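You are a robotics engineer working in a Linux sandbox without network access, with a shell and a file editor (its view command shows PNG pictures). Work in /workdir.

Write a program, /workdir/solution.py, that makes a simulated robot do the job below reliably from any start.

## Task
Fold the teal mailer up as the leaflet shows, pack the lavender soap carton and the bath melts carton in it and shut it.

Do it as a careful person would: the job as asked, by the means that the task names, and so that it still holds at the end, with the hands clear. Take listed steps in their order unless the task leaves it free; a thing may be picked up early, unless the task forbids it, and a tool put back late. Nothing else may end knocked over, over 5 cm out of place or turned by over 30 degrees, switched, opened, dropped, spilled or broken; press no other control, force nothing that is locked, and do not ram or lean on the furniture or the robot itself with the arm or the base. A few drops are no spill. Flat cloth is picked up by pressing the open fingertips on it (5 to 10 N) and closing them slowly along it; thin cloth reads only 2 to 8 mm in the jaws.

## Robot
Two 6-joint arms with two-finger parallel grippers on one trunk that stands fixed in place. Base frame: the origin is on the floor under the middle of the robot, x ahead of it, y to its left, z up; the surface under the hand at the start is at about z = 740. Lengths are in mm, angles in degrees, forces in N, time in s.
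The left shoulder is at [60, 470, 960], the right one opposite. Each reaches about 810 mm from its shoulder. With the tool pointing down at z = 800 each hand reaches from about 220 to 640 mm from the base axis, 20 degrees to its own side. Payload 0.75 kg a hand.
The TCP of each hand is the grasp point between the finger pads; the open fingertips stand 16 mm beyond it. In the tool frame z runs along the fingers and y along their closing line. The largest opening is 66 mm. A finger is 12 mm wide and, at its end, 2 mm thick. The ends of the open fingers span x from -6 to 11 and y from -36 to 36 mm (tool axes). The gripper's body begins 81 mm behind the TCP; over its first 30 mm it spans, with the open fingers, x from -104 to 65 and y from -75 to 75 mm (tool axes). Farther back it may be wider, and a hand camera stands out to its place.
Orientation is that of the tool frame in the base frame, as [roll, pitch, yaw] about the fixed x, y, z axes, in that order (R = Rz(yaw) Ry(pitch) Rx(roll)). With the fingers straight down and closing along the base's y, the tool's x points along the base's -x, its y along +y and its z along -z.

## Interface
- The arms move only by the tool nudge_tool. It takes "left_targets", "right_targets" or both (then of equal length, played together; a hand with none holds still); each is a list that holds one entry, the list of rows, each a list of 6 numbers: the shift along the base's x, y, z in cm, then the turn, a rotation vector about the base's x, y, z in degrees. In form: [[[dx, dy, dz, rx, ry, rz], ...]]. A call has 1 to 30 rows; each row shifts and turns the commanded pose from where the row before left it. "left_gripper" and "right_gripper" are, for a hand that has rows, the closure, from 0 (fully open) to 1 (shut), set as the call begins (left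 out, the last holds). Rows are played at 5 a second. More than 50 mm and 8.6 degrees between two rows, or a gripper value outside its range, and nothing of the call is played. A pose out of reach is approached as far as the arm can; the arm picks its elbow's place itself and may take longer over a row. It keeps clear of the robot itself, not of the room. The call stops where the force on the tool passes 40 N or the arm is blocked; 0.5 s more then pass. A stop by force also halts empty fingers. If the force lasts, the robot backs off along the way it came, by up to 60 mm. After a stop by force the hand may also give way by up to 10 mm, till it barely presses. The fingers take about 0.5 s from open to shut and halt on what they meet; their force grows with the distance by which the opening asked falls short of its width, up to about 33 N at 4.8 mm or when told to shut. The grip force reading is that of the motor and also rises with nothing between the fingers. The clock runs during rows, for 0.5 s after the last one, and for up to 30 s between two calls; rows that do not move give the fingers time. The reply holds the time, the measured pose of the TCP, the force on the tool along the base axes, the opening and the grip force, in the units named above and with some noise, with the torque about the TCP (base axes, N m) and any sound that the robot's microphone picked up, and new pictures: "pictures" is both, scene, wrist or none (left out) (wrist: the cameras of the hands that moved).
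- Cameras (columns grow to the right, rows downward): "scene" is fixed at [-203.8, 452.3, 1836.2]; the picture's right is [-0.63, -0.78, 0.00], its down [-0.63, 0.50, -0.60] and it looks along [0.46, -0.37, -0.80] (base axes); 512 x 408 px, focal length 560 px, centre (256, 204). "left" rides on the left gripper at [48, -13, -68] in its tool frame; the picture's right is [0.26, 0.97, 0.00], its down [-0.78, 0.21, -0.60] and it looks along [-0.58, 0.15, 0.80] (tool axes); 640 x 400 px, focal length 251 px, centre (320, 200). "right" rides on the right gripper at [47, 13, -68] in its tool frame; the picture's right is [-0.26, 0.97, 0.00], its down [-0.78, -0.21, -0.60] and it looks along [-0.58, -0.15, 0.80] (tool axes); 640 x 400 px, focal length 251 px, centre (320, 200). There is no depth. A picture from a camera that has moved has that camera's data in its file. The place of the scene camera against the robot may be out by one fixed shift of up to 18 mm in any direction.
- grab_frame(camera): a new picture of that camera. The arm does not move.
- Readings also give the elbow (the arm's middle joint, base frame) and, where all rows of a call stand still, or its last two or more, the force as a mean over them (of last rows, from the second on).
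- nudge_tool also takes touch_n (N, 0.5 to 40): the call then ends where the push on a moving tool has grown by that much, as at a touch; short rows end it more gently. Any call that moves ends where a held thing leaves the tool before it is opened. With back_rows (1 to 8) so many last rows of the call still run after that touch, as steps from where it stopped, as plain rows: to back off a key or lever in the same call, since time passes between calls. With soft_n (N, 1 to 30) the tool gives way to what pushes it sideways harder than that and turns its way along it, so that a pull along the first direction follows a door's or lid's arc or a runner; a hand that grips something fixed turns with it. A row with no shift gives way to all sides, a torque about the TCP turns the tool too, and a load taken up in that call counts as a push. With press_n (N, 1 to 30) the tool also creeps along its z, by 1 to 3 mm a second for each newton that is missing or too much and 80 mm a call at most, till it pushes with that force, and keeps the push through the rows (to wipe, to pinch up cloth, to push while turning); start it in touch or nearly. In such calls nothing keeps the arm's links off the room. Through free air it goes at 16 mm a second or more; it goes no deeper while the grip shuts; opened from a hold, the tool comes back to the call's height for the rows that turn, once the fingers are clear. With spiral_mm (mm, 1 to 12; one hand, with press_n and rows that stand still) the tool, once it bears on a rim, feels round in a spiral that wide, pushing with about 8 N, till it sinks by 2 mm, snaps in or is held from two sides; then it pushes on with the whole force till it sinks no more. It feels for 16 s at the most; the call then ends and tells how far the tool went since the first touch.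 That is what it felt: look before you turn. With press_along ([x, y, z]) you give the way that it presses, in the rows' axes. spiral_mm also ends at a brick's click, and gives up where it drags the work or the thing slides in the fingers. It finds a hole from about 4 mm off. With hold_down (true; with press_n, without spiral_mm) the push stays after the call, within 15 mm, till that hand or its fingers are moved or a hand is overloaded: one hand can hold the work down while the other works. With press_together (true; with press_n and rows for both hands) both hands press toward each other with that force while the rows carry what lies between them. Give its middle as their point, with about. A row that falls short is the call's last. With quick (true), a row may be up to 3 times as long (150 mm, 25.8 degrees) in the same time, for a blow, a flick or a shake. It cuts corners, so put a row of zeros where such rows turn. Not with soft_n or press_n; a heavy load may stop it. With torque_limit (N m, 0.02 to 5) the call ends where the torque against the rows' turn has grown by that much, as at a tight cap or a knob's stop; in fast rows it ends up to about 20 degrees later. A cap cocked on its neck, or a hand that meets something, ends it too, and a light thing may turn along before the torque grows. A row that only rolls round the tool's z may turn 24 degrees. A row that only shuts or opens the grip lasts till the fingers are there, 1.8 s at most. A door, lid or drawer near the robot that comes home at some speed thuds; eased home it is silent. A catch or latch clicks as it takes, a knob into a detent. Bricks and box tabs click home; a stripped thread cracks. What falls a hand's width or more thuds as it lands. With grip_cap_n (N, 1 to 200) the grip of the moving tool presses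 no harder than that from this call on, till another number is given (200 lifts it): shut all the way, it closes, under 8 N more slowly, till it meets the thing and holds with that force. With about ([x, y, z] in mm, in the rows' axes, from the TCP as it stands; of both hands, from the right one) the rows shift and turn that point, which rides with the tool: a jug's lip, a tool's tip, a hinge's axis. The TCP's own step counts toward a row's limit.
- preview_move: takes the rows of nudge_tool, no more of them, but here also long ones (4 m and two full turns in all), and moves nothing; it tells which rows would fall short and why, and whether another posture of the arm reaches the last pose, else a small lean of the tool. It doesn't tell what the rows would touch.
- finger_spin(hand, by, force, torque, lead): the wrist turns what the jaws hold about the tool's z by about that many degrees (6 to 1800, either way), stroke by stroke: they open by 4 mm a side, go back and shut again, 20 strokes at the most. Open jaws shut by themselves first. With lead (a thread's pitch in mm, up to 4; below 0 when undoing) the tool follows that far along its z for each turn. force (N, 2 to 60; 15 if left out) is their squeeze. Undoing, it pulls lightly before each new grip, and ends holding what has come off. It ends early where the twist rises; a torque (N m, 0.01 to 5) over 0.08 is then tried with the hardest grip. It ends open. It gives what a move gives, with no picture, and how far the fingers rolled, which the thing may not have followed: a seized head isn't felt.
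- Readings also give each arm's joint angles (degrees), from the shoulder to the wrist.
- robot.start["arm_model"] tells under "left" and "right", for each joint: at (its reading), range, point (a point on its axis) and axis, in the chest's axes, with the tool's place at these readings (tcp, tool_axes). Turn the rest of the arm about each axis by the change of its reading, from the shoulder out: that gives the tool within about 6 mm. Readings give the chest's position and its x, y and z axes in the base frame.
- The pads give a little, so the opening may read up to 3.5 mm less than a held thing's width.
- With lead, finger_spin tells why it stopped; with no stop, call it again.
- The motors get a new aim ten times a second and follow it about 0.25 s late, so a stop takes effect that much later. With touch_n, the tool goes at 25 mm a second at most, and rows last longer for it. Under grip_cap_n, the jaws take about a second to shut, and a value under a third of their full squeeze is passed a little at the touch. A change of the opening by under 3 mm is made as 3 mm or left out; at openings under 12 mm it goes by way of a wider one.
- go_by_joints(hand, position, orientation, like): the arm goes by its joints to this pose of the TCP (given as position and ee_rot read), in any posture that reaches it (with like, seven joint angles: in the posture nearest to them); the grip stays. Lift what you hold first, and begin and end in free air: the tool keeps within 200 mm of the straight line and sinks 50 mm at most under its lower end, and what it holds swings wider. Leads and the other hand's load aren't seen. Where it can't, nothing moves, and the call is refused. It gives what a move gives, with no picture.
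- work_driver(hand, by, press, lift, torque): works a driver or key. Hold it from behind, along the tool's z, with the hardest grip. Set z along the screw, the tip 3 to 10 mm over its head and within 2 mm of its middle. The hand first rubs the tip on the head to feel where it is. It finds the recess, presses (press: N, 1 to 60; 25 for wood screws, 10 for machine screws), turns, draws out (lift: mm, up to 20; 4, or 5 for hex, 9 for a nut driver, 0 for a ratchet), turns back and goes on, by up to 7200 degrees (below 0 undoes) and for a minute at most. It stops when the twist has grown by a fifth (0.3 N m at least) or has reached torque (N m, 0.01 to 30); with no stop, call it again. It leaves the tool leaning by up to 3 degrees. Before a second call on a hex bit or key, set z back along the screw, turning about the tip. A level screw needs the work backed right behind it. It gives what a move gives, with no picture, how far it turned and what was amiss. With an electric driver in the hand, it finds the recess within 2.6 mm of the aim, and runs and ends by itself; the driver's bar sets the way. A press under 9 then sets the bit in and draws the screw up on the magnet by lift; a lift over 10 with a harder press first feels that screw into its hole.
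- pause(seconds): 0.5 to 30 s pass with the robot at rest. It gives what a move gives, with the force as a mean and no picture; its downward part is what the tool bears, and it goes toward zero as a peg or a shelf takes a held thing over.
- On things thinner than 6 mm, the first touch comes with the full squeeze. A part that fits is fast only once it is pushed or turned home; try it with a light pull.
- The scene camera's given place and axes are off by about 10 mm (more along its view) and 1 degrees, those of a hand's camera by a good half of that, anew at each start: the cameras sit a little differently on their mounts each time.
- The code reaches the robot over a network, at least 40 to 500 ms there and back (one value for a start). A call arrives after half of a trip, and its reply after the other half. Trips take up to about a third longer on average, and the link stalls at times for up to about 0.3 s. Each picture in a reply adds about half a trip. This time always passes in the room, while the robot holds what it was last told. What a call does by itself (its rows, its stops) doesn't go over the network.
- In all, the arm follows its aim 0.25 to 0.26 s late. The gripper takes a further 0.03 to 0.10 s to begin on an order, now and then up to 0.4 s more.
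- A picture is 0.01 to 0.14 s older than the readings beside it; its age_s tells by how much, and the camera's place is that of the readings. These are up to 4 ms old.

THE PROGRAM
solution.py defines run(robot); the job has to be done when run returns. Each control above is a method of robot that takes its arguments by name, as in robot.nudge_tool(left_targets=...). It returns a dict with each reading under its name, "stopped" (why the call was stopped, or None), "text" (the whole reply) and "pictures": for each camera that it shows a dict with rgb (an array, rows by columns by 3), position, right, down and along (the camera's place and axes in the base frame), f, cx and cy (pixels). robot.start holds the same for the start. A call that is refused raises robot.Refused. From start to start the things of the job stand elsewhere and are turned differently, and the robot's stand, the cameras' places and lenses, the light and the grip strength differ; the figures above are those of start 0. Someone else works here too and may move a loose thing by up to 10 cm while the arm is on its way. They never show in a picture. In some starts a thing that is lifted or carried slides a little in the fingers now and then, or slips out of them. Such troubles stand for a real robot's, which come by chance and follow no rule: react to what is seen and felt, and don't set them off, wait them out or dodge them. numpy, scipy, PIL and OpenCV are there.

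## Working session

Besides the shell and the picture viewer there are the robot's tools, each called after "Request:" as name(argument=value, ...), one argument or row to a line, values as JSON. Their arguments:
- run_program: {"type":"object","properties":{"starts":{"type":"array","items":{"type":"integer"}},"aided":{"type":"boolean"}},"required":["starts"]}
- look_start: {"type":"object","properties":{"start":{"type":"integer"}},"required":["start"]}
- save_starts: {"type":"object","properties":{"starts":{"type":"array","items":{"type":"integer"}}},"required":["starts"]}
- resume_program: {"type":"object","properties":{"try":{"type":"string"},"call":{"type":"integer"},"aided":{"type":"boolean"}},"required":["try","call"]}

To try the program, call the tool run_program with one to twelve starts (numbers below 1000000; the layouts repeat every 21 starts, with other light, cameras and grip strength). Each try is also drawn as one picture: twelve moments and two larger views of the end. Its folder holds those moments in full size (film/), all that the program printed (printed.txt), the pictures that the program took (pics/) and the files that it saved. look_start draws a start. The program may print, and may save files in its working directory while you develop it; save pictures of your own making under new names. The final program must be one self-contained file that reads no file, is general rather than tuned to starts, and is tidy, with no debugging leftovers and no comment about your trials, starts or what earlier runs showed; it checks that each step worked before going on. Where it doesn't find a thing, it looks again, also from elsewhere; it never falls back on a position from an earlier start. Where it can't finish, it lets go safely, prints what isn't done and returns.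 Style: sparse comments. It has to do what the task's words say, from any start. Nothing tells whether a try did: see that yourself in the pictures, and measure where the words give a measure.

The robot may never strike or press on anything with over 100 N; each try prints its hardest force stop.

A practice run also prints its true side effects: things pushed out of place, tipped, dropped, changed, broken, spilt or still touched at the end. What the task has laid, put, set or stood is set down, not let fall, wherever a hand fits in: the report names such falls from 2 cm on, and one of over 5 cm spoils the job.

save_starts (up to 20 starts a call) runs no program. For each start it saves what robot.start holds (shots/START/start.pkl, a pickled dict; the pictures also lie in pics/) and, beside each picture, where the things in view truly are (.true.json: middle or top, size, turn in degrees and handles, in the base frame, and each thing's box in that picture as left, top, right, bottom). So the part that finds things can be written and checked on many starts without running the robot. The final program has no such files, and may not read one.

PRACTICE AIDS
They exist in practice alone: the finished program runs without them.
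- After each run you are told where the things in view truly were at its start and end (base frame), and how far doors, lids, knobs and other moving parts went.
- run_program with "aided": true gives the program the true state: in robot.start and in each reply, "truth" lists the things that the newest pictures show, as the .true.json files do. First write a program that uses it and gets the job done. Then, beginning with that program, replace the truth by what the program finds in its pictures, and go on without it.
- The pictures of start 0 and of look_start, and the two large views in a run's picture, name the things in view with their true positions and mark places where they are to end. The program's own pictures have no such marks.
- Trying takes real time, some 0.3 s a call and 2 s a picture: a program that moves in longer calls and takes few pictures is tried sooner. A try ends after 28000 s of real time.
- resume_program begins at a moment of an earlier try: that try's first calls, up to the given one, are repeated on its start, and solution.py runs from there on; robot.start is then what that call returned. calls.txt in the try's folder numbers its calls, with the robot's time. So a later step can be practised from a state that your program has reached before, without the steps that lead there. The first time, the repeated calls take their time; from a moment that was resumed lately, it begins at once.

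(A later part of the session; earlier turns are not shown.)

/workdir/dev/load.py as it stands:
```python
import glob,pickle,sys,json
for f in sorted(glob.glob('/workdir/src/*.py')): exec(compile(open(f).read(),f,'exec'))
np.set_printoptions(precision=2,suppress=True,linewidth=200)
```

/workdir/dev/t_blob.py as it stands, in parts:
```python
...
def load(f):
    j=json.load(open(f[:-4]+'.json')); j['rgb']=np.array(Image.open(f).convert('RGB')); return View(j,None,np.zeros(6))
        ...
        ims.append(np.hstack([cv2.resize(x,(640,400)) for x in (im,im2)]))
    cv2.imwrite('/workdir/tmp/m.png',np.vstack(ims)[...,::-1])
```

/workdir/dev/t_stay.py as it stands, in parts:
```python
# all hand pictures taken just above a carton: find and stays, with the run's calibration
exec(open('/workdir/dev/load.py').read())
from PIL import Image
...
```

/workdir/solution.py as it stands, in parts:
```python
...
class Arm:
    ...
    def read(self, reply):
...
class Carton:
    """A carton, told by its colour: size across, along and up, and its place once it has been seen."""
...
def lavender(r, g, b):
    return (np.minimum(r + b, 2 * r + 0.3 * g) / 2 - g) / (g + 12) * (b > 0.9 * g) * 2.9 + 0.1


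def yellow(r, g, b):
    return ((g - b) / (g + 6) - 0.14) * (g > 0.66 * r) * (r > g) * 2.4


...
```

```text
truly, at the end (base frame, mm): teal mailer right wall top middle [413.0, -93.0, 804.0], turned to 93.0 degrees (shut 90.0, open 0.0); teal mailer left wall top middle [413.0, 87.0, 804.0], turned to 93.6 degrees (shut 90.0, open 0.0); teal mailer right lid wing middle [414.0, -82.0, 779.0], turned to 96.7 degrees (shut 90.0, open 0.0); teal mailer right outer wall middle [413.0, -97.0, 773.0], turned to 89.6 degrees (shut 90.0, open 0.0); teal mailer right inner wall middle [413.0, -90.0, 773.0], turned to 86.4 degrees (shut 90.0, open 0.0); teal mailer left outer wall middle [413.0, 90.0, 773.0], turned to 89.6 degrees (shut 90.0, open 0.0); teal mailer left lid wing middle [414.0, 76.0, 779.0], turned to 97.9 degrees (shut 90.0, open 0.0); teal mailer left inner wall middle [413.0, 83.0, 773.0], turned to 85.8 degrees (shut 90.0, open 0.0); teal mailer lid middle [413.0, -3.0, 802.0], turned to 91.2 degrees (shut 90.0, open 0.0); teal mailer front wall middle [356.0, -3.0, 773.0], turned to 89.2 degrees (shut 90.0, open 0.0); teal mailer tuck flap middle [359.0, -3.0, 772.0], turned to 88.4 degrees (shut 90.0, open 0.0); teal mailer back wall middle [469.0, -3.0, 773.0], turned to 91.2 degrees (shut 90.0, open 0.0)
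truly, parts that move: teal mailer left wall top turns from 90 (shut) to 0 (open) degrees: 0 at the start, -0.1 to 98.4 on the way, 93.6 at the end; teal mailer left outer wall turns from 90 (shut) to 0 (open) degrees: -0 at the start, -0 to 90.4 on the way, 89.6 at the end; teal mailer left inner wall turns from 90 (shut) to 0 (open) degrees: 0 at the start, 0 to 110.2 on the way, 85.8 at the end; teal mailer left back ear turns from 90 (shut) to 0 (open) degrees: 0 at the start, -29 to 140.7 on the way, 89.5 at the end; teal mailer left front ear turns from 90 (shut) to 0 (open) degrees: -0 at the start, -35.5 to 140.2 on the way, 89.5 at the end; teal mailer right back ear turns from 90 (shut) to 0 (open) degrees: 0 at the start, -29 to 144.1 on the way, 89.5 at the end; teal mailer left lid wing turns from 90 (shut) to 0 (open) degrees: 0 at the start, 0 to 168 on the way, 97.9 at the end; teal mailer back wall turns from 90 (shut) to 0 (open) degrees: -0 at the start, -0 to 148.6 on the way, 91.2 at the end
The mailer is folded up, packed and shut.

start 132: the program ran to its end; ended at 1428 s after 701 calls; force stops 0; side effects: none; picture: runs/103_start132/film.png
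truly, at the start (base frame, mm): teal mailer middle [316.0, -99.0, 741.0], turned -124.0 degrees; lavender soap carton middle [464.0, 170.0, 749.0], turned -92.0 degrees; teal mailer inside top [319.0, -101.0, 743.0], turned -124.0 degrees; bath melts carton middle [432.0, -434.0, 749.0], turned -76.0 degrees; teal mailer right back ear middle [324.0, -243.0, 741.0], turned to 0.0 degrees (shut 90.0, open 0.0); teal mailer right lid wing middle [403.0, -283.0, 741.0], turned to 0.0 degrees (shut 90.0, open 0.0); teal mailer right inner wall middle [209.0, -261.0, 741.0], turned to 0.0 degrees (shut 90.0, open 0.0); teal mailer right wall top middle [227.0, -232.0, 741.0], turned to 0.0 degrees (shut 90.0, open 0.0); teal mailer right outer wall middle [247.0, -203.0, 741.0], turned to -0.0 degrees (shut 90.0, open 0.0); teal mailer back wall middle [389.0, -148.0, 741.0], turned to -0.0 degrees (shut 90.0, open 0.0); teal mailer lid middle [461.0, -195.0, 741.0], turned to -0.0 degrees (shut 90.0, open 0.0); teal mailer left front ear middle [307.0, 45.0, 741.0], turned to -0.0 degrees (shut 90.0, open 0.0); teal mailer right front ear middle [180.0, -147.0, 741.0], turned to -0.0 degrees (shut 90.0, open 0.0); teal mailer left outer wall middle [385.0, 5.0, 741.0], turned to -0.0 degrees (shut 90.0, open 0.0); teal mailer tuck flap middle [530.0, -241.0, 741.0], turned to -0.0 degrees (shut 90.0, open 0.0); teal mailer front wall middle [243.0, -51.0, 741.0], turned to 0.0 degrees (shut 90.0, open 0.0)
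truly, at the end (base frame, mm): teal mailer right wall top middle [413.0, -95.0, 804.0], turned to 92.0 degrees (shut 90.0, open 0.0); teal mailer left wall top middle [407.0, 85.0, 804.0], turned to 90.5 degrees (shut 90.0, open 0.0); teal mailer right lid wing middle [413.0, -84.0, 779.0], turned to 96.8 degrees (shut 90.0, open 0.0); teal mailer right outer wall middle [413.0, -99.0, 773.0], turned to 89.6 degrees (shut 90.0, open 0.0); teal mailer left outer wall middle [407.0, 88.0, 773.0], turned to 89.6 degrees (shut 90.0, open 0.0); teal mailer right inner wall middle [413.0, -91.0, 773.0], turned to 87.3 degrees (shut 90.0, open 0.0); teal mailer left lid wing middle [408.0, 73.0, 779.0], turned to 98.9 degrees (shut 90.0, open 0.0); teal mailer left inner wall middle [407.0, 81.0, 773.0], turned to 88.9 degrees (shut 90.0, open 0.0); teal mailer lid middle [410.0, -5.0, 802.0], turned to 91.2 degrees (shut 90.0, open 0.0); teal mailer front wall middle [353.0, -7.0, 773.0], turned to 89.2 degrees (shut 90.0, open 0.0); teal mailer tuck flap middle [356.0, -7.0, 772.0], turned to 88.4 degrees (shut 90.0, open 0.0); teal mailer back wall middle [466.0, -3.0, 773.0], turned to 91.2 degrees (shut 90.0, open 0.0)
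truly, parts that move: teal mailer right back ear turns from 90 (shut) to 0 (open) degrees: 0 at the start, -31.4 to 141.7 on the way, 89.5 at the end; teal mailer right lid wing turns from 90 (shut) to 0 (open) degrees: 0 at the start, -6.8 to 166.3 on the way, 96.8 at the end; teal mailer right inner wall turns from 90 (shut) to 0 (open) degrees: 0 at the start, 0 to 108.3 on the way, 87.3 at the end; teal mailer right wall top turns from 90 (shut) to 0 (open) degrees: 0 at the start, -0.1 to 97.9 on the way, 92 at the end; teal mailer right outer wall turns from 90 (shut) to 0 (open) degrees: -0 at the start, -0 to 90.4 on the way, 89.6 at the end; teal mailer back wall turns from 90 (shut) to 0 (open) degrees: -0 at the start, -0 to 149.1 on the way, 91.2 at the end; teal mailer lid turns from 90 (shut) to 0 (open) degrees: -0 at the start, -4.1 to 91.2 on the way, 91.2 at the end; teal mailer left front ear turns from 90 (shut) to 0 (open) degrees: -0 at the start, -33.2 to 141.7 on the way, 89.5 at the end
The mailer is folded up, packed and shut.

start 133: the program ran to its end; ended at 1443 s after 724 calls; force stops 0; side effects: none; picture: runs/103_start133/film.png
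truly, at the start (base frame, mm): teal mailer middle [300.0, -89.0, 741.0], turned -62.0 degrees; lavender soap carton middle [533.0, 169.0, 749.0], turned 22.0 degrees; teal mailer inside top [304.0, -87.0, 743.0], turned -62.0 degrees; bath melts carton middle [594.0, -296.0, 749.0], turned -92.0 degrees; teal mailer left back ear middle [323.0, 53.0, 741.0], turned to 0.0 degrees (shut 90.0, open 0.0); teal mailer left lid wing middle [406.0, 86.0, 741.0], turned to 0.0 degrees (shut 90.0, open 0.0); teal mailer left outer wall middle [242.0, 22.0, 741.0], turned to -0.0 degrees (shut 90.0, open 0.0); teal mailer back wall middle [378.0, -47.0, 741.0], turned to -0.0 degrees (shut 90.0, open 0.0); teal mailer left wall top middle [226.0, 52.0, 741.0], turned to 0.0 degrees (shut 90.0, open 0.0); teal mailer lid middle [455.0, -7.0, 741.0], turned to -0.0 degrees (shut 90.0, open 0.0); teal mailer left inner wall middle [209.0, 83.0, 741.0], turned to 0.0 degrees (shut 90.0, open 0.0); teal mailer tuck flap middle [528.0, 32.0, 741.0], turned to -0.0 degrees (shut 90.0, open 0.0); teal mailer right lid wing middle [504.0, -100.0, 741.0], turned to 0.0 degrees (shut 90.0, open 0.0); teal mailer right back ear middle [431.0, -150.0, 741.0], turned to 0.0 degrees (shut 90.0, open 0.0); teal mailer front wall middle [223.0, -130.0, 741.0], turned to 0.0 degrees (shut 90.0, open 0.0); teal mailer right outer wall middle [359.0, -199.0, 741.0], turned to -0.0 degrees (shut 90.0, open 0.0)
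truly, at the end (base frame, mm): teal mailer left wall top middle [402.0, 88.0, 805.0], turned to 89.7 degrees (shut 90.0, open 0.0); teal mailer right wall top middle [413.0, -92.0, 804.0], turned to 90.6 degrees (shut 90.0, open 0.0); teal mailer left outer wall middle [402.0, 91.0, 773.0], turned to 89.6 degrees (shut 90.0, open 0.0); teal mailer left lid wing middle [404.0, 76.0, 779.0], turned to 99.6 degrees (shut 90.0, open 0.0); teal mailer left inner wall middle [402.0, 84.0, 774.0], turned to 89.7 degrees (shut 90.0, open 0.0); teal mailer right outer wall middle [413.0, -95.0, 773.0], turned to 89.6 degrees (shut 90.0, open 0.0); teal mailer right lid wing middle [413.0, -80.0, 779.0], turned to 98.9 degrees (shut 90.0, open 0.0); teal mailer right inner wall middle [412.0, -88.0, 773.0], turned to 88.7 degrees (shut 90.0, open 0.0); teal mailer lid middle [408.0, -2.0, 802.0], turned to 91.2 degrees (shut 90.0, open 0.0); teal mailer front wall middle [351.0, -5.0, 773.0], turned to 89.2 degrees (shut 90.0, open 0.0); teal mailer tuck flap middle [354.0, -5.0, 772.0], turned to 88.4 degrees (shut 90.0, open 0.0); teal mailer back wall middle [463.0, 1.0, 773.0], turned to 91.2 degrees (shut 90.0, open 0.0)
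truly, parts that move: teal mailer left back ear turns from 90 (shut) to 0 (open) degrees: 0 at the start, -26.7 to 138.3 on the way, 89.5 at the end; teal mailer left lid wing turns from 90 (shut) to 0 (open) degrees: 0 at the start, 0 to 168.3 on the way, 99.6 at the end; teal mailer left outer wall turns from 90 (shut) to 0 (open) degrees: -0 at the start, -0 to 90.4 on the way, 89.6 at the end; teal mailer back wall turns from 90 (shut) to 0 (open) degrees: -0 at the start, -0 to 147.4 on the way, 91.2 at the end; teal mailer left wall top turns from 90 (shut) to 0 (open) degrees: 0 at the start, -0.1 to 98.5 on the way, 89.7 at the end; teal mailer lid turns from 90 (shut) to 0 (open) degrees: -0 at the start, -3.7 to 91.2 on the way, 91.2 at the end; teal mailer left inner wall turns from 90 (shut) to 0 (open) degrees: 0 at the start, 0 to 109.3 on the way, 89.7 at the end; teal mailer tuck flap turns from 90 (shut) to 0 (open) degrees: -0 at the start, -3.2 to 125.1 on the way, 88.4 at the end
The mailer is folded up, packed and shut.

start 134: the program ran to its end; ended at 1390 s after 741 calls; force stops 0; side effects: none; picture: runs/103_start134/film.png
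truly, at the start (base frame, mm): teal mailer middle [299.0, -43.0, 741.0], turned -65.0 degrees; lavender soap carton middle [574.0, 165.0, 749.0], turned 53.0 degrees; teal mailer inside top [303.0, -42.0, 743.0], turned -65.0 degrees; bath melts carton middle [514.0, -342.0, 749.0], turned -55.0 degrees; teal mailer left back ear middle [330.0, 97.0, 741.0], turned to 0.0 degrees (shut 90.0, open 0.0); teal mailer back wall middle [379.0, -7.0, 741.0], turned to -0.0 degrees (shut 90.0, open 0.0); teal mailer left lid wing middle [414.0, 125.0, 741.0], turned to 0.0 degrees (shut 90.0, open 0.0); teal mailer left outer wall middle [247.0, 70.0, 741.0], turned to -0.0 degrees (shut 90.0, open 0.0); teal mailer lid middle [458.0, 29.0, 741.0], turned to -0.0 degrees (shut 90.0, open 0.0); teal mailer left wall top middle [233.0, 102.0, 741.0], turned to 0.0 degrees (shut 90.0, open 0.0); teal mailer left inner wall middle [218.0, 133.0, 741.0], turned to 0.0 degrees (shut 90.0, open 0.0); teal mailer right inner wall middle [380.0, -220.0, 741.0], turned to 0.0 degrees (shut 90.0, open 0.0); teal mailer left front ear middle [172.0, 25.0, 741.0], turned to -0.0 degrees (shut 90.0, open 0.0); teal mailer tuck flap middle [533.0, 64.0, 741.0], turned to -0.0 degrees (shut 90.0, open 0.0); teal mailer right wall top middle [365.0, -189.0, 741.0], turned to 0.0 degrees (shut 90.0, open 0.0); teal mailer right back ear middle [426.0, -112.0, 741.0], turned to 0.0 degrees (shut 90.0, open 0.0)
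truly, at the end (base frame, mm): teal mailer right wall top middle [415.0, -97.0, 805.0], turned to 89.1 degrees (shut 90.0, open 0.0); teal mailer left wall top middle [412.0, 84.0, 804.0], turned to 93.2 degrees (shut 90.0, open 0.0); teal mailer right outer wall middle [415.0, -100.0, 773.0], turned to 89.6 degrees (shut 90.0, open 0.0); teal mailer right lid wing middle [416.0, -85.0, 779.0], turned to 99.4 degrees (shut 90.0, open 0.0); teal mailer right inner wall middle [415.0, -93.0, 774.0], turned to 90.3 degrees (shut 90.0, open 0.0); teal mailer left outer wall middle [412.0, 87.0, 773.0], turned to 89.6 degrees (shut 90.0, open 0.0); teal mailer left lid wing middle [413.0, 72.0, 779.0], turned to 98.8 degrees (shut 90.0, open 0.0); teal mailer left inner wall middle [412.0, 80.0, 773.0], turned to 86.2 degrees (shut 90.0, open 0.0); teal mailer lid middle [414.0, -6.0, 802.0], turned to 91.2 degrees (shut 90.0, open 0.0); teal mailer front wall middle [357.0, -7.0, 773.0], turned to 89.2 degrees (shut 90.0, open 0.0); teal mailer back wall middle [469.0, -6.0, 773.0], turned to 91.2 degrees (shut 90.0, open 0.0)
truly, parts that move: teal mailer left back ear turns from 90 (shut) to 0 (open) degrees: 0 at the start, -33 to 141.7 on the way, 89.5 at the end; teal mailer back wall turns from 90 (shut) to 0 (open) degrees: -0 at the start, -0 to 149.5 on the way, 91.2 at the end; teal mailer left lid wing turns from 90 (shut) to 0 (open) degrees: 0 at the start, 0 to 167.2 on the way, 98.8 at the end; teal mailer left outer wall turns from 90 (shut) to 0 (open) degrees: -0 at the start, -1.1 to 90.4 on the way, 89.6 at the end; teal mailer lid turns from 90 (shut) to 0 (open) degrees: -0 at the start, -4.5 to 91.2 on the way, 91.2 at the end; teal mailer left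 wall top turns from 90 (shut) to 0 (open) degrees: 0 at the start, -0.1 to 98.3 on the way, 93.2 at the end; teal mailer left inner wall turns from 90 (shut) to 0 (open) degrees: 0 at the start, 0 to 110.6 on the way, 86.2 at the end; teal mailer right inner wall turns from 90 (shut) to 0 (open) degrees: 0 at the start, 0 to 110 on the way, 90.3 at the end
The mailer is folded up, packed and shut.

start 136: the program ran to its end; ended at 1397 s after 732 calls; force stops 0; side effects: none; picture: runs/103_start136/film.png
truly, at the start (base frame, mm): teal mailer middle [305.0, 35.0, 741.0], turned -127.0 degrees; lavender soap carton middle [542.0, 227.0, 749.0], turned 121.0 degrees; teal mailer inside top [309.0, 33.0, 743.0], turned -127.0 degrees; bath melts carton middle [310.0, -218.0, 749.0], turned -154.0 degrees; teal mailer left wall top middle [402.0, 162.0, 741.0], turned to 0.0 degrees (shut 90.0, open 0.0); teal mailer left inner wall middle [423.0, 189.0, 741.0], turned to 0.0 degrees (shut 90.0, open 0.0); teal mailer left outer wall middle [381.0, 134.0, 741.0], turned to -0.0 degrees (shut 90.0, open 0.0); teal mailer left front ear middle [306.0, 179.0, 741.0], turned to -0.0 degrees (shut 90.0, open 0.0); teal mailer left back ear middle [444.0, 74.0, 741.0], turned to 0.0 degrees (shut 90.0, open 0.0); teal mailer front wall middle [236.0, 88.0, 741.0], turned to 0.0 degrees (shut 90.0, open 0.0); teal mailer right back ear middle [305.0, -109.0, 741.0], turned to 0.0 degrees (shut 90.0, open 0.0); teal mailer right lid wing middle [381.0, -155.0, 741.0], turned to 0.0 degrees (shut 90.0, open 0.0); teal mailer back wall middle [376.0, -18.0, 741.0], turned to -0.0 degrees (shut 90.0, open 0.0); teal mailer right outer wall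 middle [230.0, -64.0, 741.0], turned to -0.0 degrees (shut 90.0, open 0.0); teal mailer right wall top middle [209.0, -92.0, 741.0], turned to 0.0 degrees (shut 90.0, open 0.0); teal mailer lid middle [444.0, -71.0, 741.0], turned to -0.0 degrees (shut 90.0, open 0.0)
truly, at the end (base frame, mm): teal mailer right wall top middle [408.0, -97.0, 804.0], turned to 93.4 degrees (shut 90.0, open 0.0); teal mailer left wall top middle [417.0, 83.0, 804.0], turned to 93.4 degrees (shut 90.0, open 0.0); teal mailer right outer wall middle [408.0, -100.0, 773.0], turned to 89.6 degrees (shut 90.0, open 0.0); teal mailer right lid wing middle [410.0, -86.0, 779.0], turned to 97.1 degrees (shut 90.0, open 0.0); teal mailer right inner wall middle [408.0, -93.0, 773.0], turned to 85.9 degrees (shut 90.0, open 0.0); teal mailer left outer wall middle [417.0, 87.0, 773.0], turned to 89.6 degrees (shut 90.0, open 0.0); teal mailer left lid wing middle [417.0, 71.0, 779.0], turned to 99.8 degrees (shut 90.0, open 0.0); teal mailer left inner wall middle [417.0, 80.0, 773.0], turned to 85.9 degrees (shut 90.0, open 0.0); teal mailer lid middle [413.0, -7.0, 802.0], turned to 91.2 degrees (shut 90.0, open 0.0); teal mailer front wall middle [356.0, -4.0, 773.0], turned to 89.2 degrees (shut 90.0, open 0.0); teal mailer tuck flap middle [359.0, -4.0, 772.0], turned to 88.4 degrees (shut 90.0, open 0.0); teal mailer back wall middle [468.0, -9.0, 773.0], turned to 91.2 degrees (shut 90.0, open 0.0)
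truly, parts that move: teal mailer left wall top turns from 90 (shut) to 0 (open) degrees: 0 at the start, -0.1 to 98.3 on the way, 93.4 at the end; teal mailer left inner wall turns from 90 (shut) to 0 (open) degrees: 0 at the start, 0 to 110 on the way, 85.9 at the end; teal mailer left outer wall turns from 90 (shut) to 0 (open) degrees: -0 at the start, -0 to 90.4 on the way, 89.6 at the end; teal mailer left front ear turns from 90 (shut) to 0 (open) degrees: -0 at the start, -38.9 to 142.2 on the way, 89.5 at the end; teal mailer left back ear turns from 90 (shut) to 0 (open) degrees: 0 at the start, -41.5 to 141.3 on the way, 89.5 at the end; teal mailer front wall turns from 90 (shut) to 0 (open) degrees: 0 at the start, 0 to 151.2 on the way, 89.2 at the end; teal mailer right back ear turns from 90 (shut) to 0 (open) degrees: 0 at the start, -41.5 to 141.7 on the way, 89.5 at the end; teal mailer right lid wing turns from 90 (shut) to 0 (open) degrees: 0 at the start, -7.8 to 166.7 on the way, 97.1 at the end
The mailer is folded up, packed and shut.

start 137: the program ran to its end; ended at 1322 s after 749 calls; force stops 0; side effects: none; picture: runs/103_start137/film.png
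truly, at the start (base frame, mm): teal mailer middle [346.0, -169.0, 741.0], turned -109.0 degrees; lavender soap carton middle [397.0, 188.0, 749.0], turned -5.0 degrees; teal mailer inside top [350.0, -170.0, 743.0], turned -109.0 degrees; bath melts carton middle [397.0, -433.0, 749.0], turned 5.0 degrees; teal mailer left front ear middle [301.0, -32.0, 741.0], turned to -0.0 degrees (shut 90.0, open 0.0); teal mailer left outer wall middle [386.0, -51.0, 741.0], turned to -0.0 degrees (shut 90.0, open 0.0); teal mailer left wall top middle [398.0, -18.0, 741.0], turned to 0.0 degrees (shut 90.0, open 0.0); teal mailer left inner wall middle [409.0, 15.0, 741.0], turned to 0.0 degrees (shut 90.0, open 0.0); teal mailer front wall middle [263.0, -140.0, 741.0], turned to 0.0 degrees (shut 90.0, open 0.0); teal mailer right back ear middle [390.0, -306.0, 741.0], turned to 0.0 degrees (shut 90.0, open 0.0); teal mailer right lid wing middle [477.0, -325.0, 741.0], turned to 0.0 degrees (shut 90.0, open 0.0); teal mailer right inner wall middle [282.0, -352.0, 741.0], turned to 0.0 degrees (shut 90.0, open 0.0); teal mailer right wall top middle [294.0, -320.0, 741.0], turned to 0.0 degrees (shut 90.0, open 0.0); teal mailer right outer wall middle [305.0, -287.0, 741.0], turned to -0.0 degrees (shut 90.0, open 0.0); teal mailer left back ear middle [465.0, -88.0, 741.0], turned to 0.0 degrees (shut 90.0, open 0.0); teal mailer back wall middle [429.0, -198.0, 741.0], turned to -0.0 degrees (shut 90.0, open 0.0)
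truly, at the end (base frame, mm): teal mailer right wall top middle [422.0, -98.0, 805.0], turned to 89.1 degrees (shut 90.0, open 0.0); teal mailer left wall top middle [420.0, 82.0, 804.0], turned to 92.9 degrees (shut 90.0, open 0.0); teal mailer right lid wing middle [422.0, -88.0, 779.0], turned to 96.1 degrees (shut 90.0, open 0.0); teal mailer right outer wall middle [422.0, -102.0, 773.0], turned to 89.6 degrees (shut 90.0, open 0.0); teal mailer left outer wall middle [420.0, 85.0, 773.0], turned to 89.6 degrees (shut 90.0, open 0.0); teal mailer right inner wall middle [422.0, -95.0, 774.0], turned to 90.2 degrees (shut 90.0, open 0.0); teal mailer left lid wing middle [421.0, 70.0, 779.0], turned to 99.2 degrees (shut 90.0, open 0.0); teal mailer left inner wall middle [420.0, 78.0, 773.0], turned to 86.4 degrees (shut 90.0, open 0.0); teal mailer lid middle [421.0, -8.0, 802.0], turned to 91.2 degrees (shut 90.0, open 0.0); teal mailer front wall middle [364.0, -9.0, 773.0], turned to 89.2 degrees (shut 90.0, open 0.0); teal mailer back wall middle [476.0, -8.0, 773.0], turned to 91.2 degrees (shut 90.0, open 0.0); mailer leaflet middle [741.0, -199.0, 873.0], turned -108.0 degrees
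truly, parts that move: teal mailer left front ear turns from 90 (shut) to 0 (open) degrees: -0 at the start, -29.9 to 142 on the way, 89.5 at the end; teal mailer left outer wall turns from 90 (shut) to 0 (open) degrees: -0 at the start, -0 to 90.4 on the way, 89.6 at the end; teal mailer left wall top turns from 90 (shut) to 0 (open) degrees: 0 at the start, -0.1 to 98.3 on the way, 92.9 at the end; teal mailer left inner wall turns from 90 (shut) to 0 (open) degrees: 0 at the start, 0 to 110.1 on the way, 86.4 at the end; teal mailer front wall turns from 90 (shut) to 0 (open) degrees: 0 at the start, 0 to 149.1 on the way, 89.2 at the end; teal mailer right back ear turns from 90 (shut) to 0 (open) degrees: 0 at the start, -38 to 141.5 on the way, 89.5 at the end; teal mailer right lid wing turns from 90 (shut) to 0 (open) degrees: 0 at the start, -7.9 to 166.1 on the way, 96.1 at the end; teal mailer right inner wall turns from 90 (shut) to 0 (open) degrees: 0 at the start, 0 to 109.9 on the way, 90.2 at the end
The mailer is folded up, packed and shut.

start 144: the program ran to its end; ended at 1618 s after 778 calls; force stops 0; side effects: none; picture: runs/103_start144/film.png
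truly, at the start (base frame, mm): teal mailer middle [372.0, -116.0, 741.0], turned -57.0 degrees; lavender soap carton middle [537.0, 125.0, 749.0], turned -45.0 degrees; teal mailer inside top [375.0, -114.0, 743.0], turned -57.0 degrees; bath melts carton middle [421.0, -406.0, 749.0], turned -148.0 degrees; teal mailer right front ear middle [361.0, -260.0, 741.0], turned to -0.0 degrees (shut 90.0, open 0.0); teal mailer right inner wall middle [477.0, -279.0, 741.0], turned to 0.0 degrees (shut 90.0, open 0.0); teal mailer right wall top middle [459.0, -250.0, 741.0], turned to 0.0 degrees (shut 90.0, open 0.0); teal mailer right outer wall middle [440.0, -221.0, 741.0], turned to -0.0 degrees (shut 90.0, open 0.0); teal mailer front wall middle [298.0, -164.0, 741.0], turned to 0.0 degrees (shut 90.0, open 0.0); teal mailer right back ear middle [507.0, -166.0, 741.0], turned to 0.0 degrees (shut 90.0, open 0.0); teal mailer back wall middle [446.0, -68.0, 741.0], turned to -0.0 degrees (shut 90.0, open 0.0); teal mailer right lid wing middle [576.0, -109.0, 741.0], turned to 0.0 degrees (shut 90.0, open 0.0); teal mailer left front ear middle [236.0, -67.0, 741.0], turned to -0.0 degrees (shut 90.0, open 0.0); teal mailer left outer wall middle [304.0, -11.0, 741.0], turned to -0.0 degrees (shut 90.0, open 0.0); teal mailer lid middle [518.0, -21.0, 741.0], turned to -0.0 degrees (shut 90.0, open 0.0); teal mailer left back ear middle [382.0, 27.0, 741.0], turned to 0.0 degrees (shut 90.0, open 0.0)
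truly, at the end (base frame, mm): teal mailer right wall top middle [411.0, -99.0, 804.0], turned to 92.1 degrees (shut 90.0, open 0.0); teal mailer left wall top middle [423.0, 81.0, 804.0], turned to 93.3 degrees (shut 90.0, open 0.0); teal mailer right lid wing middle [413.0, -87.0, 779.0], turned to 99.0 degrees (shut 90.0, open 0.0); teal mailer right outer wall middle [411.0, -103.0, 773.0], turned to 89.6 degrees (shut 90.0, open 0.0); teal mailer right inner wall middle [411.0, -95.0, 773.0], turned to 87.3 degrees (shut 90.0, open 0.0); teal mailer left outer wall middle [423.0, 84.0, 773.0], turned to 89.6 degrees (shut 90.0, open 0.0); teal mailer left lid wing middle [423.0, 70.0, 779.0], turned to 97.0 degrees (shut 90.0, open 0.0); teal mailer left inner wall middle [422.0, 77.0, 773.0], turned to 86.1 degrees (shut 90.0, open 0.0); teal mailer lid middle [417.0, -9.0, 802.0], turned to 91.2 degrees (shut 90.0, open 0.0); teal mailer front wall middle [360.0, -6.0, 773.0], turned to 89.2 degrees (shut 90.0, open 0.0); teal mailer tuck flap middle [363.0, -6.0, 772.0], turned to 88.4 degrees (shut 90.0, open 0.0); teal mailer back wall middle [473.0, -13.0, 773.0], turned to 91.2 degrees (shut 90.0, open 0.0)
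truly, parts that move: teal mailer right front ear turns from 90 (shut) to 0 (open) degrees: -0 at the start, -39.3 to 139.7 on the way, 89.5 at the end; teal mailer right inner wall turns from 90 (shut) to 0 (open) degrees: 0 at the start, 0 to 110 on the way, 87.3 at the end; teal mailer right wall top turns from 90 (shut) to 0 (open) degrees: 0 at the start, -0.1 to 97.9 on the way, 92.1 at the end; teal mailer right outer wall turns from 90 (shut) to 0 (open) degrees: -0 at the start, -0 to 90.4 on the way, 89.6 at the end; teal mailer front wall turns from 90 (shut) to 0 (open) degrees: 0 at the start, 0 to 151.3 on the way, 89.2 at the end; teal mailer right back ear turns from 90 (shut) to 0 (open) degrees: 0 at the start, -34.4 to 138.2 on the way, 89.5 at the end; teal mailer back wall turns from 90 (shut) to 0 (open) degrees: -0 at the start, -0 to 149.9 on the way, 91.2 at the end; teal mailer right lid wing turns from 90 (shut) to 0 (open) degrees: 0 at the start, -8.5 to 167.5 on the way, 99 at the end
The mailer is folded up, packed and shut.
```

```bash
cd /workdir && cmp solution.py tmp/final_103.py && echo same && python3 - <<'E'
import glob,json,cv2,numpy as np
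exec(open('dev/load.py').read())
C=[Carton('l',(52,76,19),lavender),Carton('b',(46,70,18),yellow)]
tiles=[]
for s in (117,118,119,120,131,132,133,134,136,137,144):
    fs=sorted(glob.glob(f'runs/103_start{s}/pics/*_scene.png'))
    a,b=cv2.imread(fs[-2]),cv2.imread(fs[-1])
    hs=sorted(glob.glob(f'runs/103_start{s}/pics/*t.png'))[-22:]
    best=None
    for f in hs:
        im=cv2.imread(f); rgb=np.moveaxis(im[...,::-1].astype('f4'),2,0)
        sc=min((lavender(*rgb)>.65).sum(),(yellow(*rgb)>.65).sum())
        if best is None or sc>best[0]: best=sc,im
    t=np.hstack([cv2.resize(best[1],(320,200)),cv2.resize(b,(251,200))]); cv2.putText(t,str(s),(4,20),0,.7,(0,0,255),2); tiles.append(t)
tiles.append(tiles[0]*0)
cv2.imwrite('tmp/m.png',np.vstack([np.hstack(tiles[i:i+3]) for i in range(0,12,3)]))
E
```

```text
same
```

View /workdir/tmp/m.png

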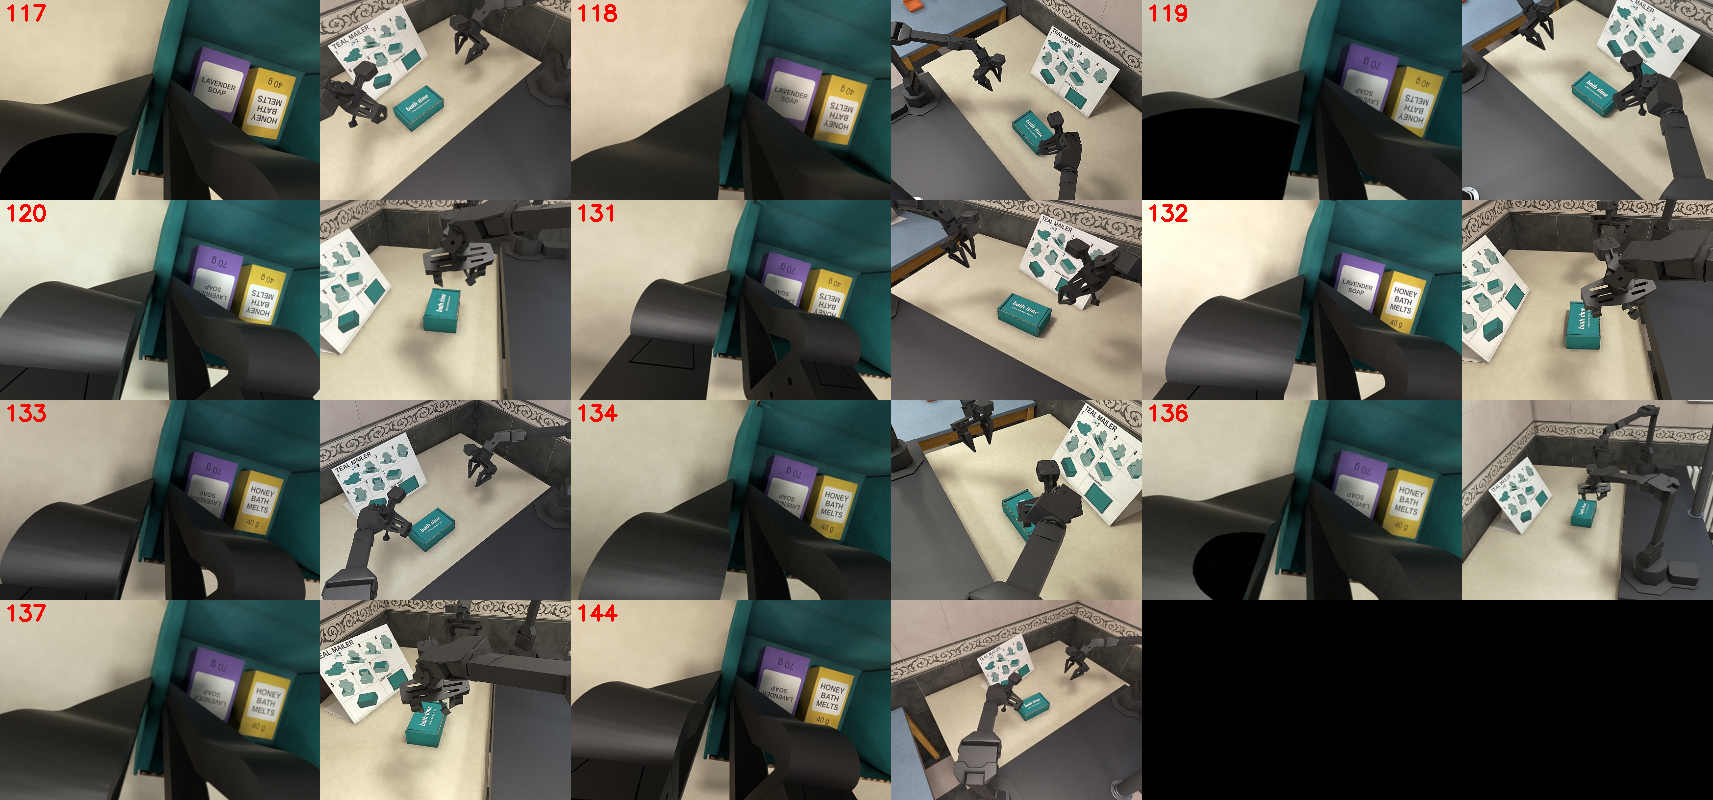

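View /workdir/runs/103_start115/film.png

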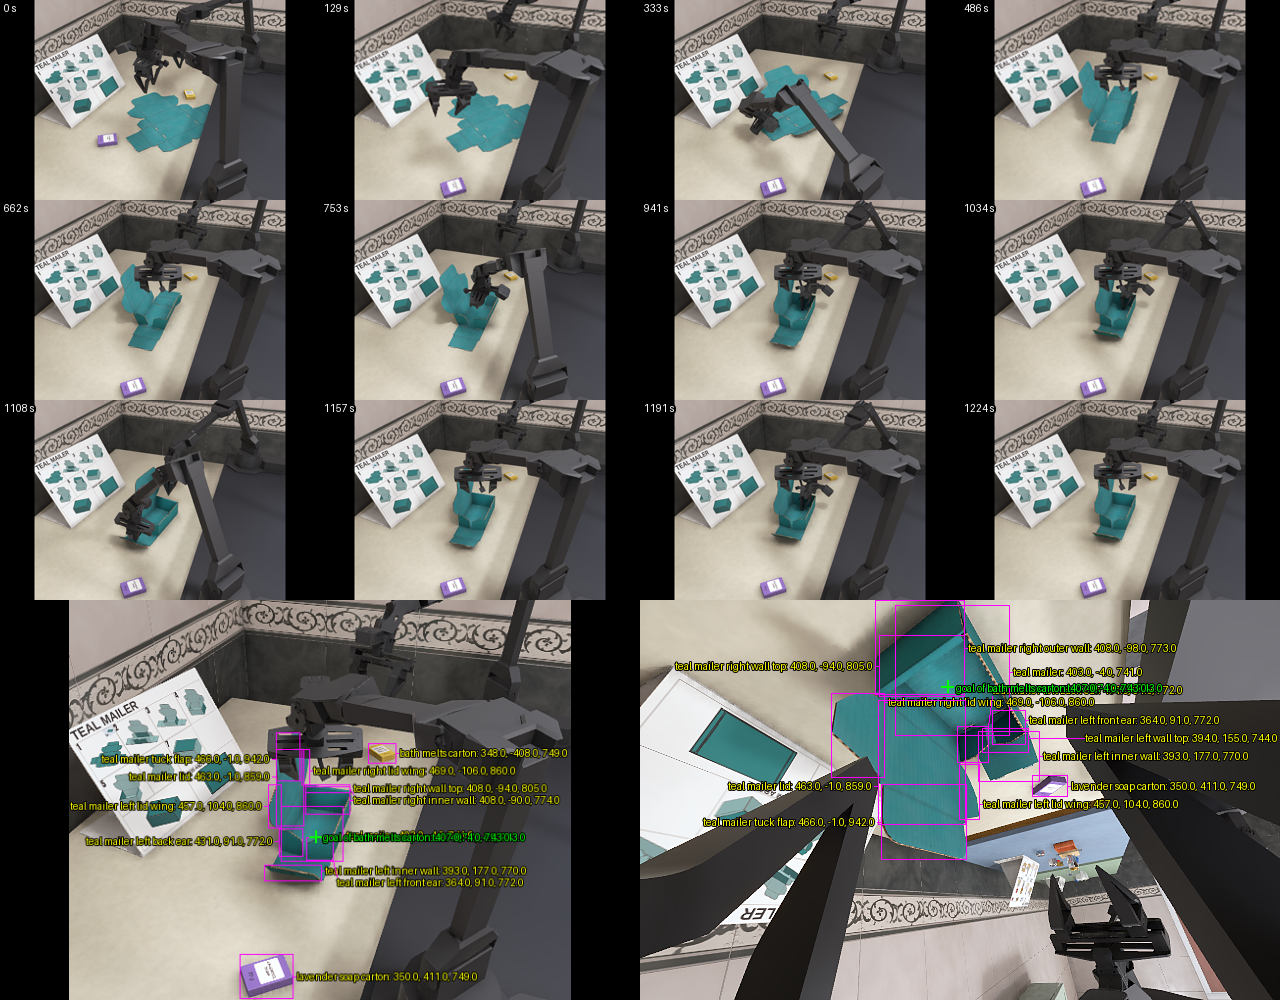

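```bash
cd /workdir && cmp solution.py tmp/final_103.py && echo identical && python3 -m py_compile solution.py && wc -l solution.py && grep -nE "open\(|truth|pickle|imwrite|\.save\(|np\.load" solution.py; grep -n "#" solution.py | head -40; ls; ls -d tries/* 2>/dev/null | tail -14
```

```text
identical
1559 solution.py
64:# ---------------------------------------------------------------- arm model
125:# ---------------------------------------------------------------- motion
318:# ---------------------------------------------------------------- the mailer
319:# Box frame: u to the right, v toward the lid, w up from the table. Outlines are those of the flat blank.
420:# ---------------------------------------------------------------- seeing
760:# ---------------------------------------------------------------- the job
__pycache__
dev
pics
runs
shots
solution.py
src
src_chain_ok
start0
tmp
```

View /workdir/tmp/m.png

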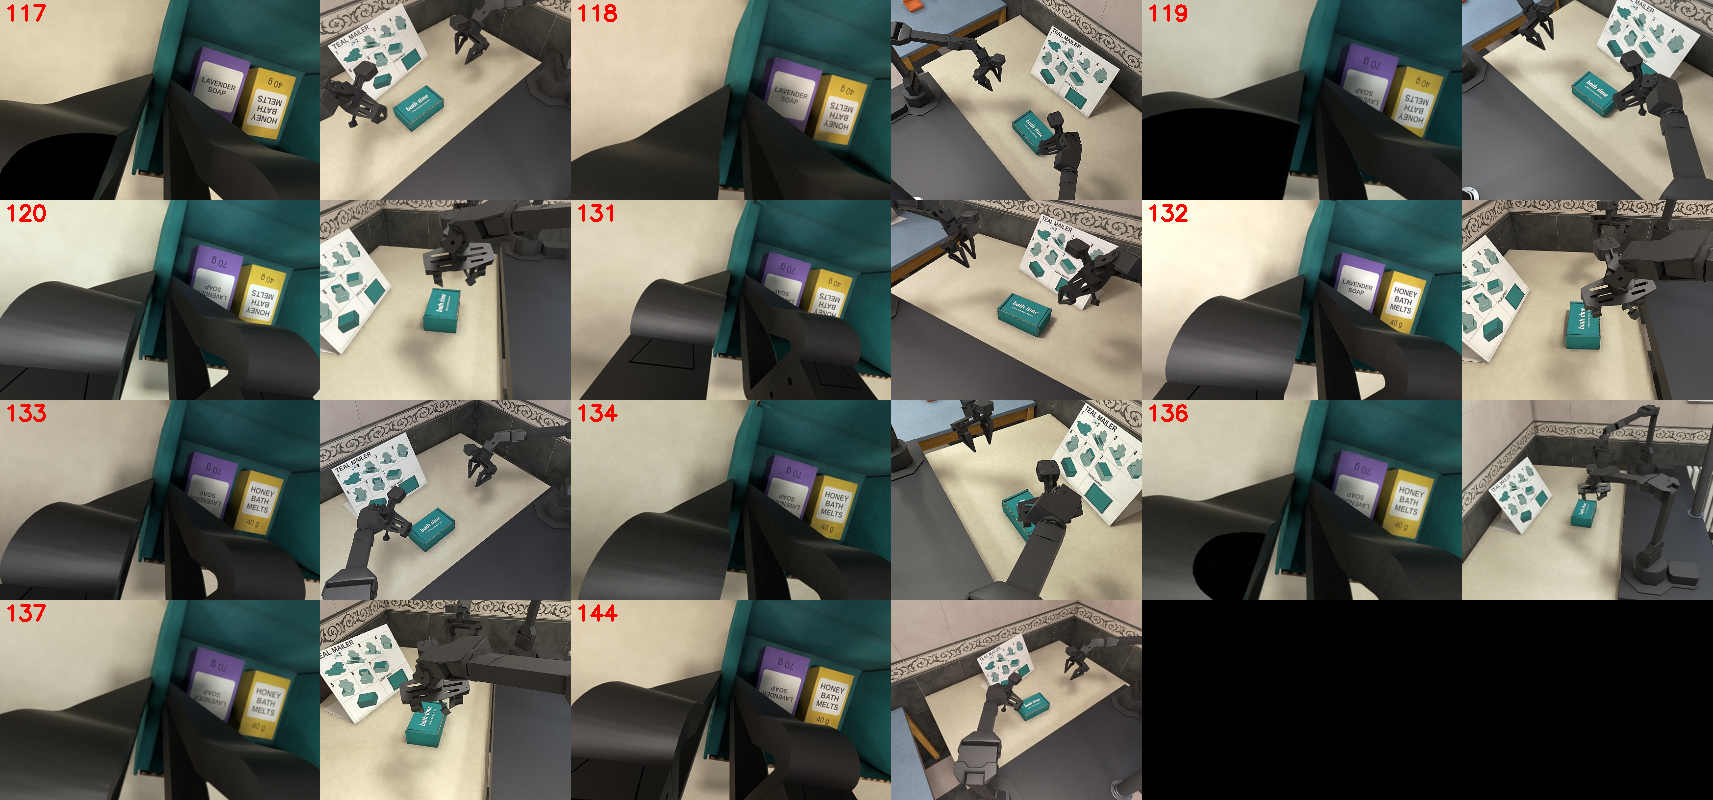

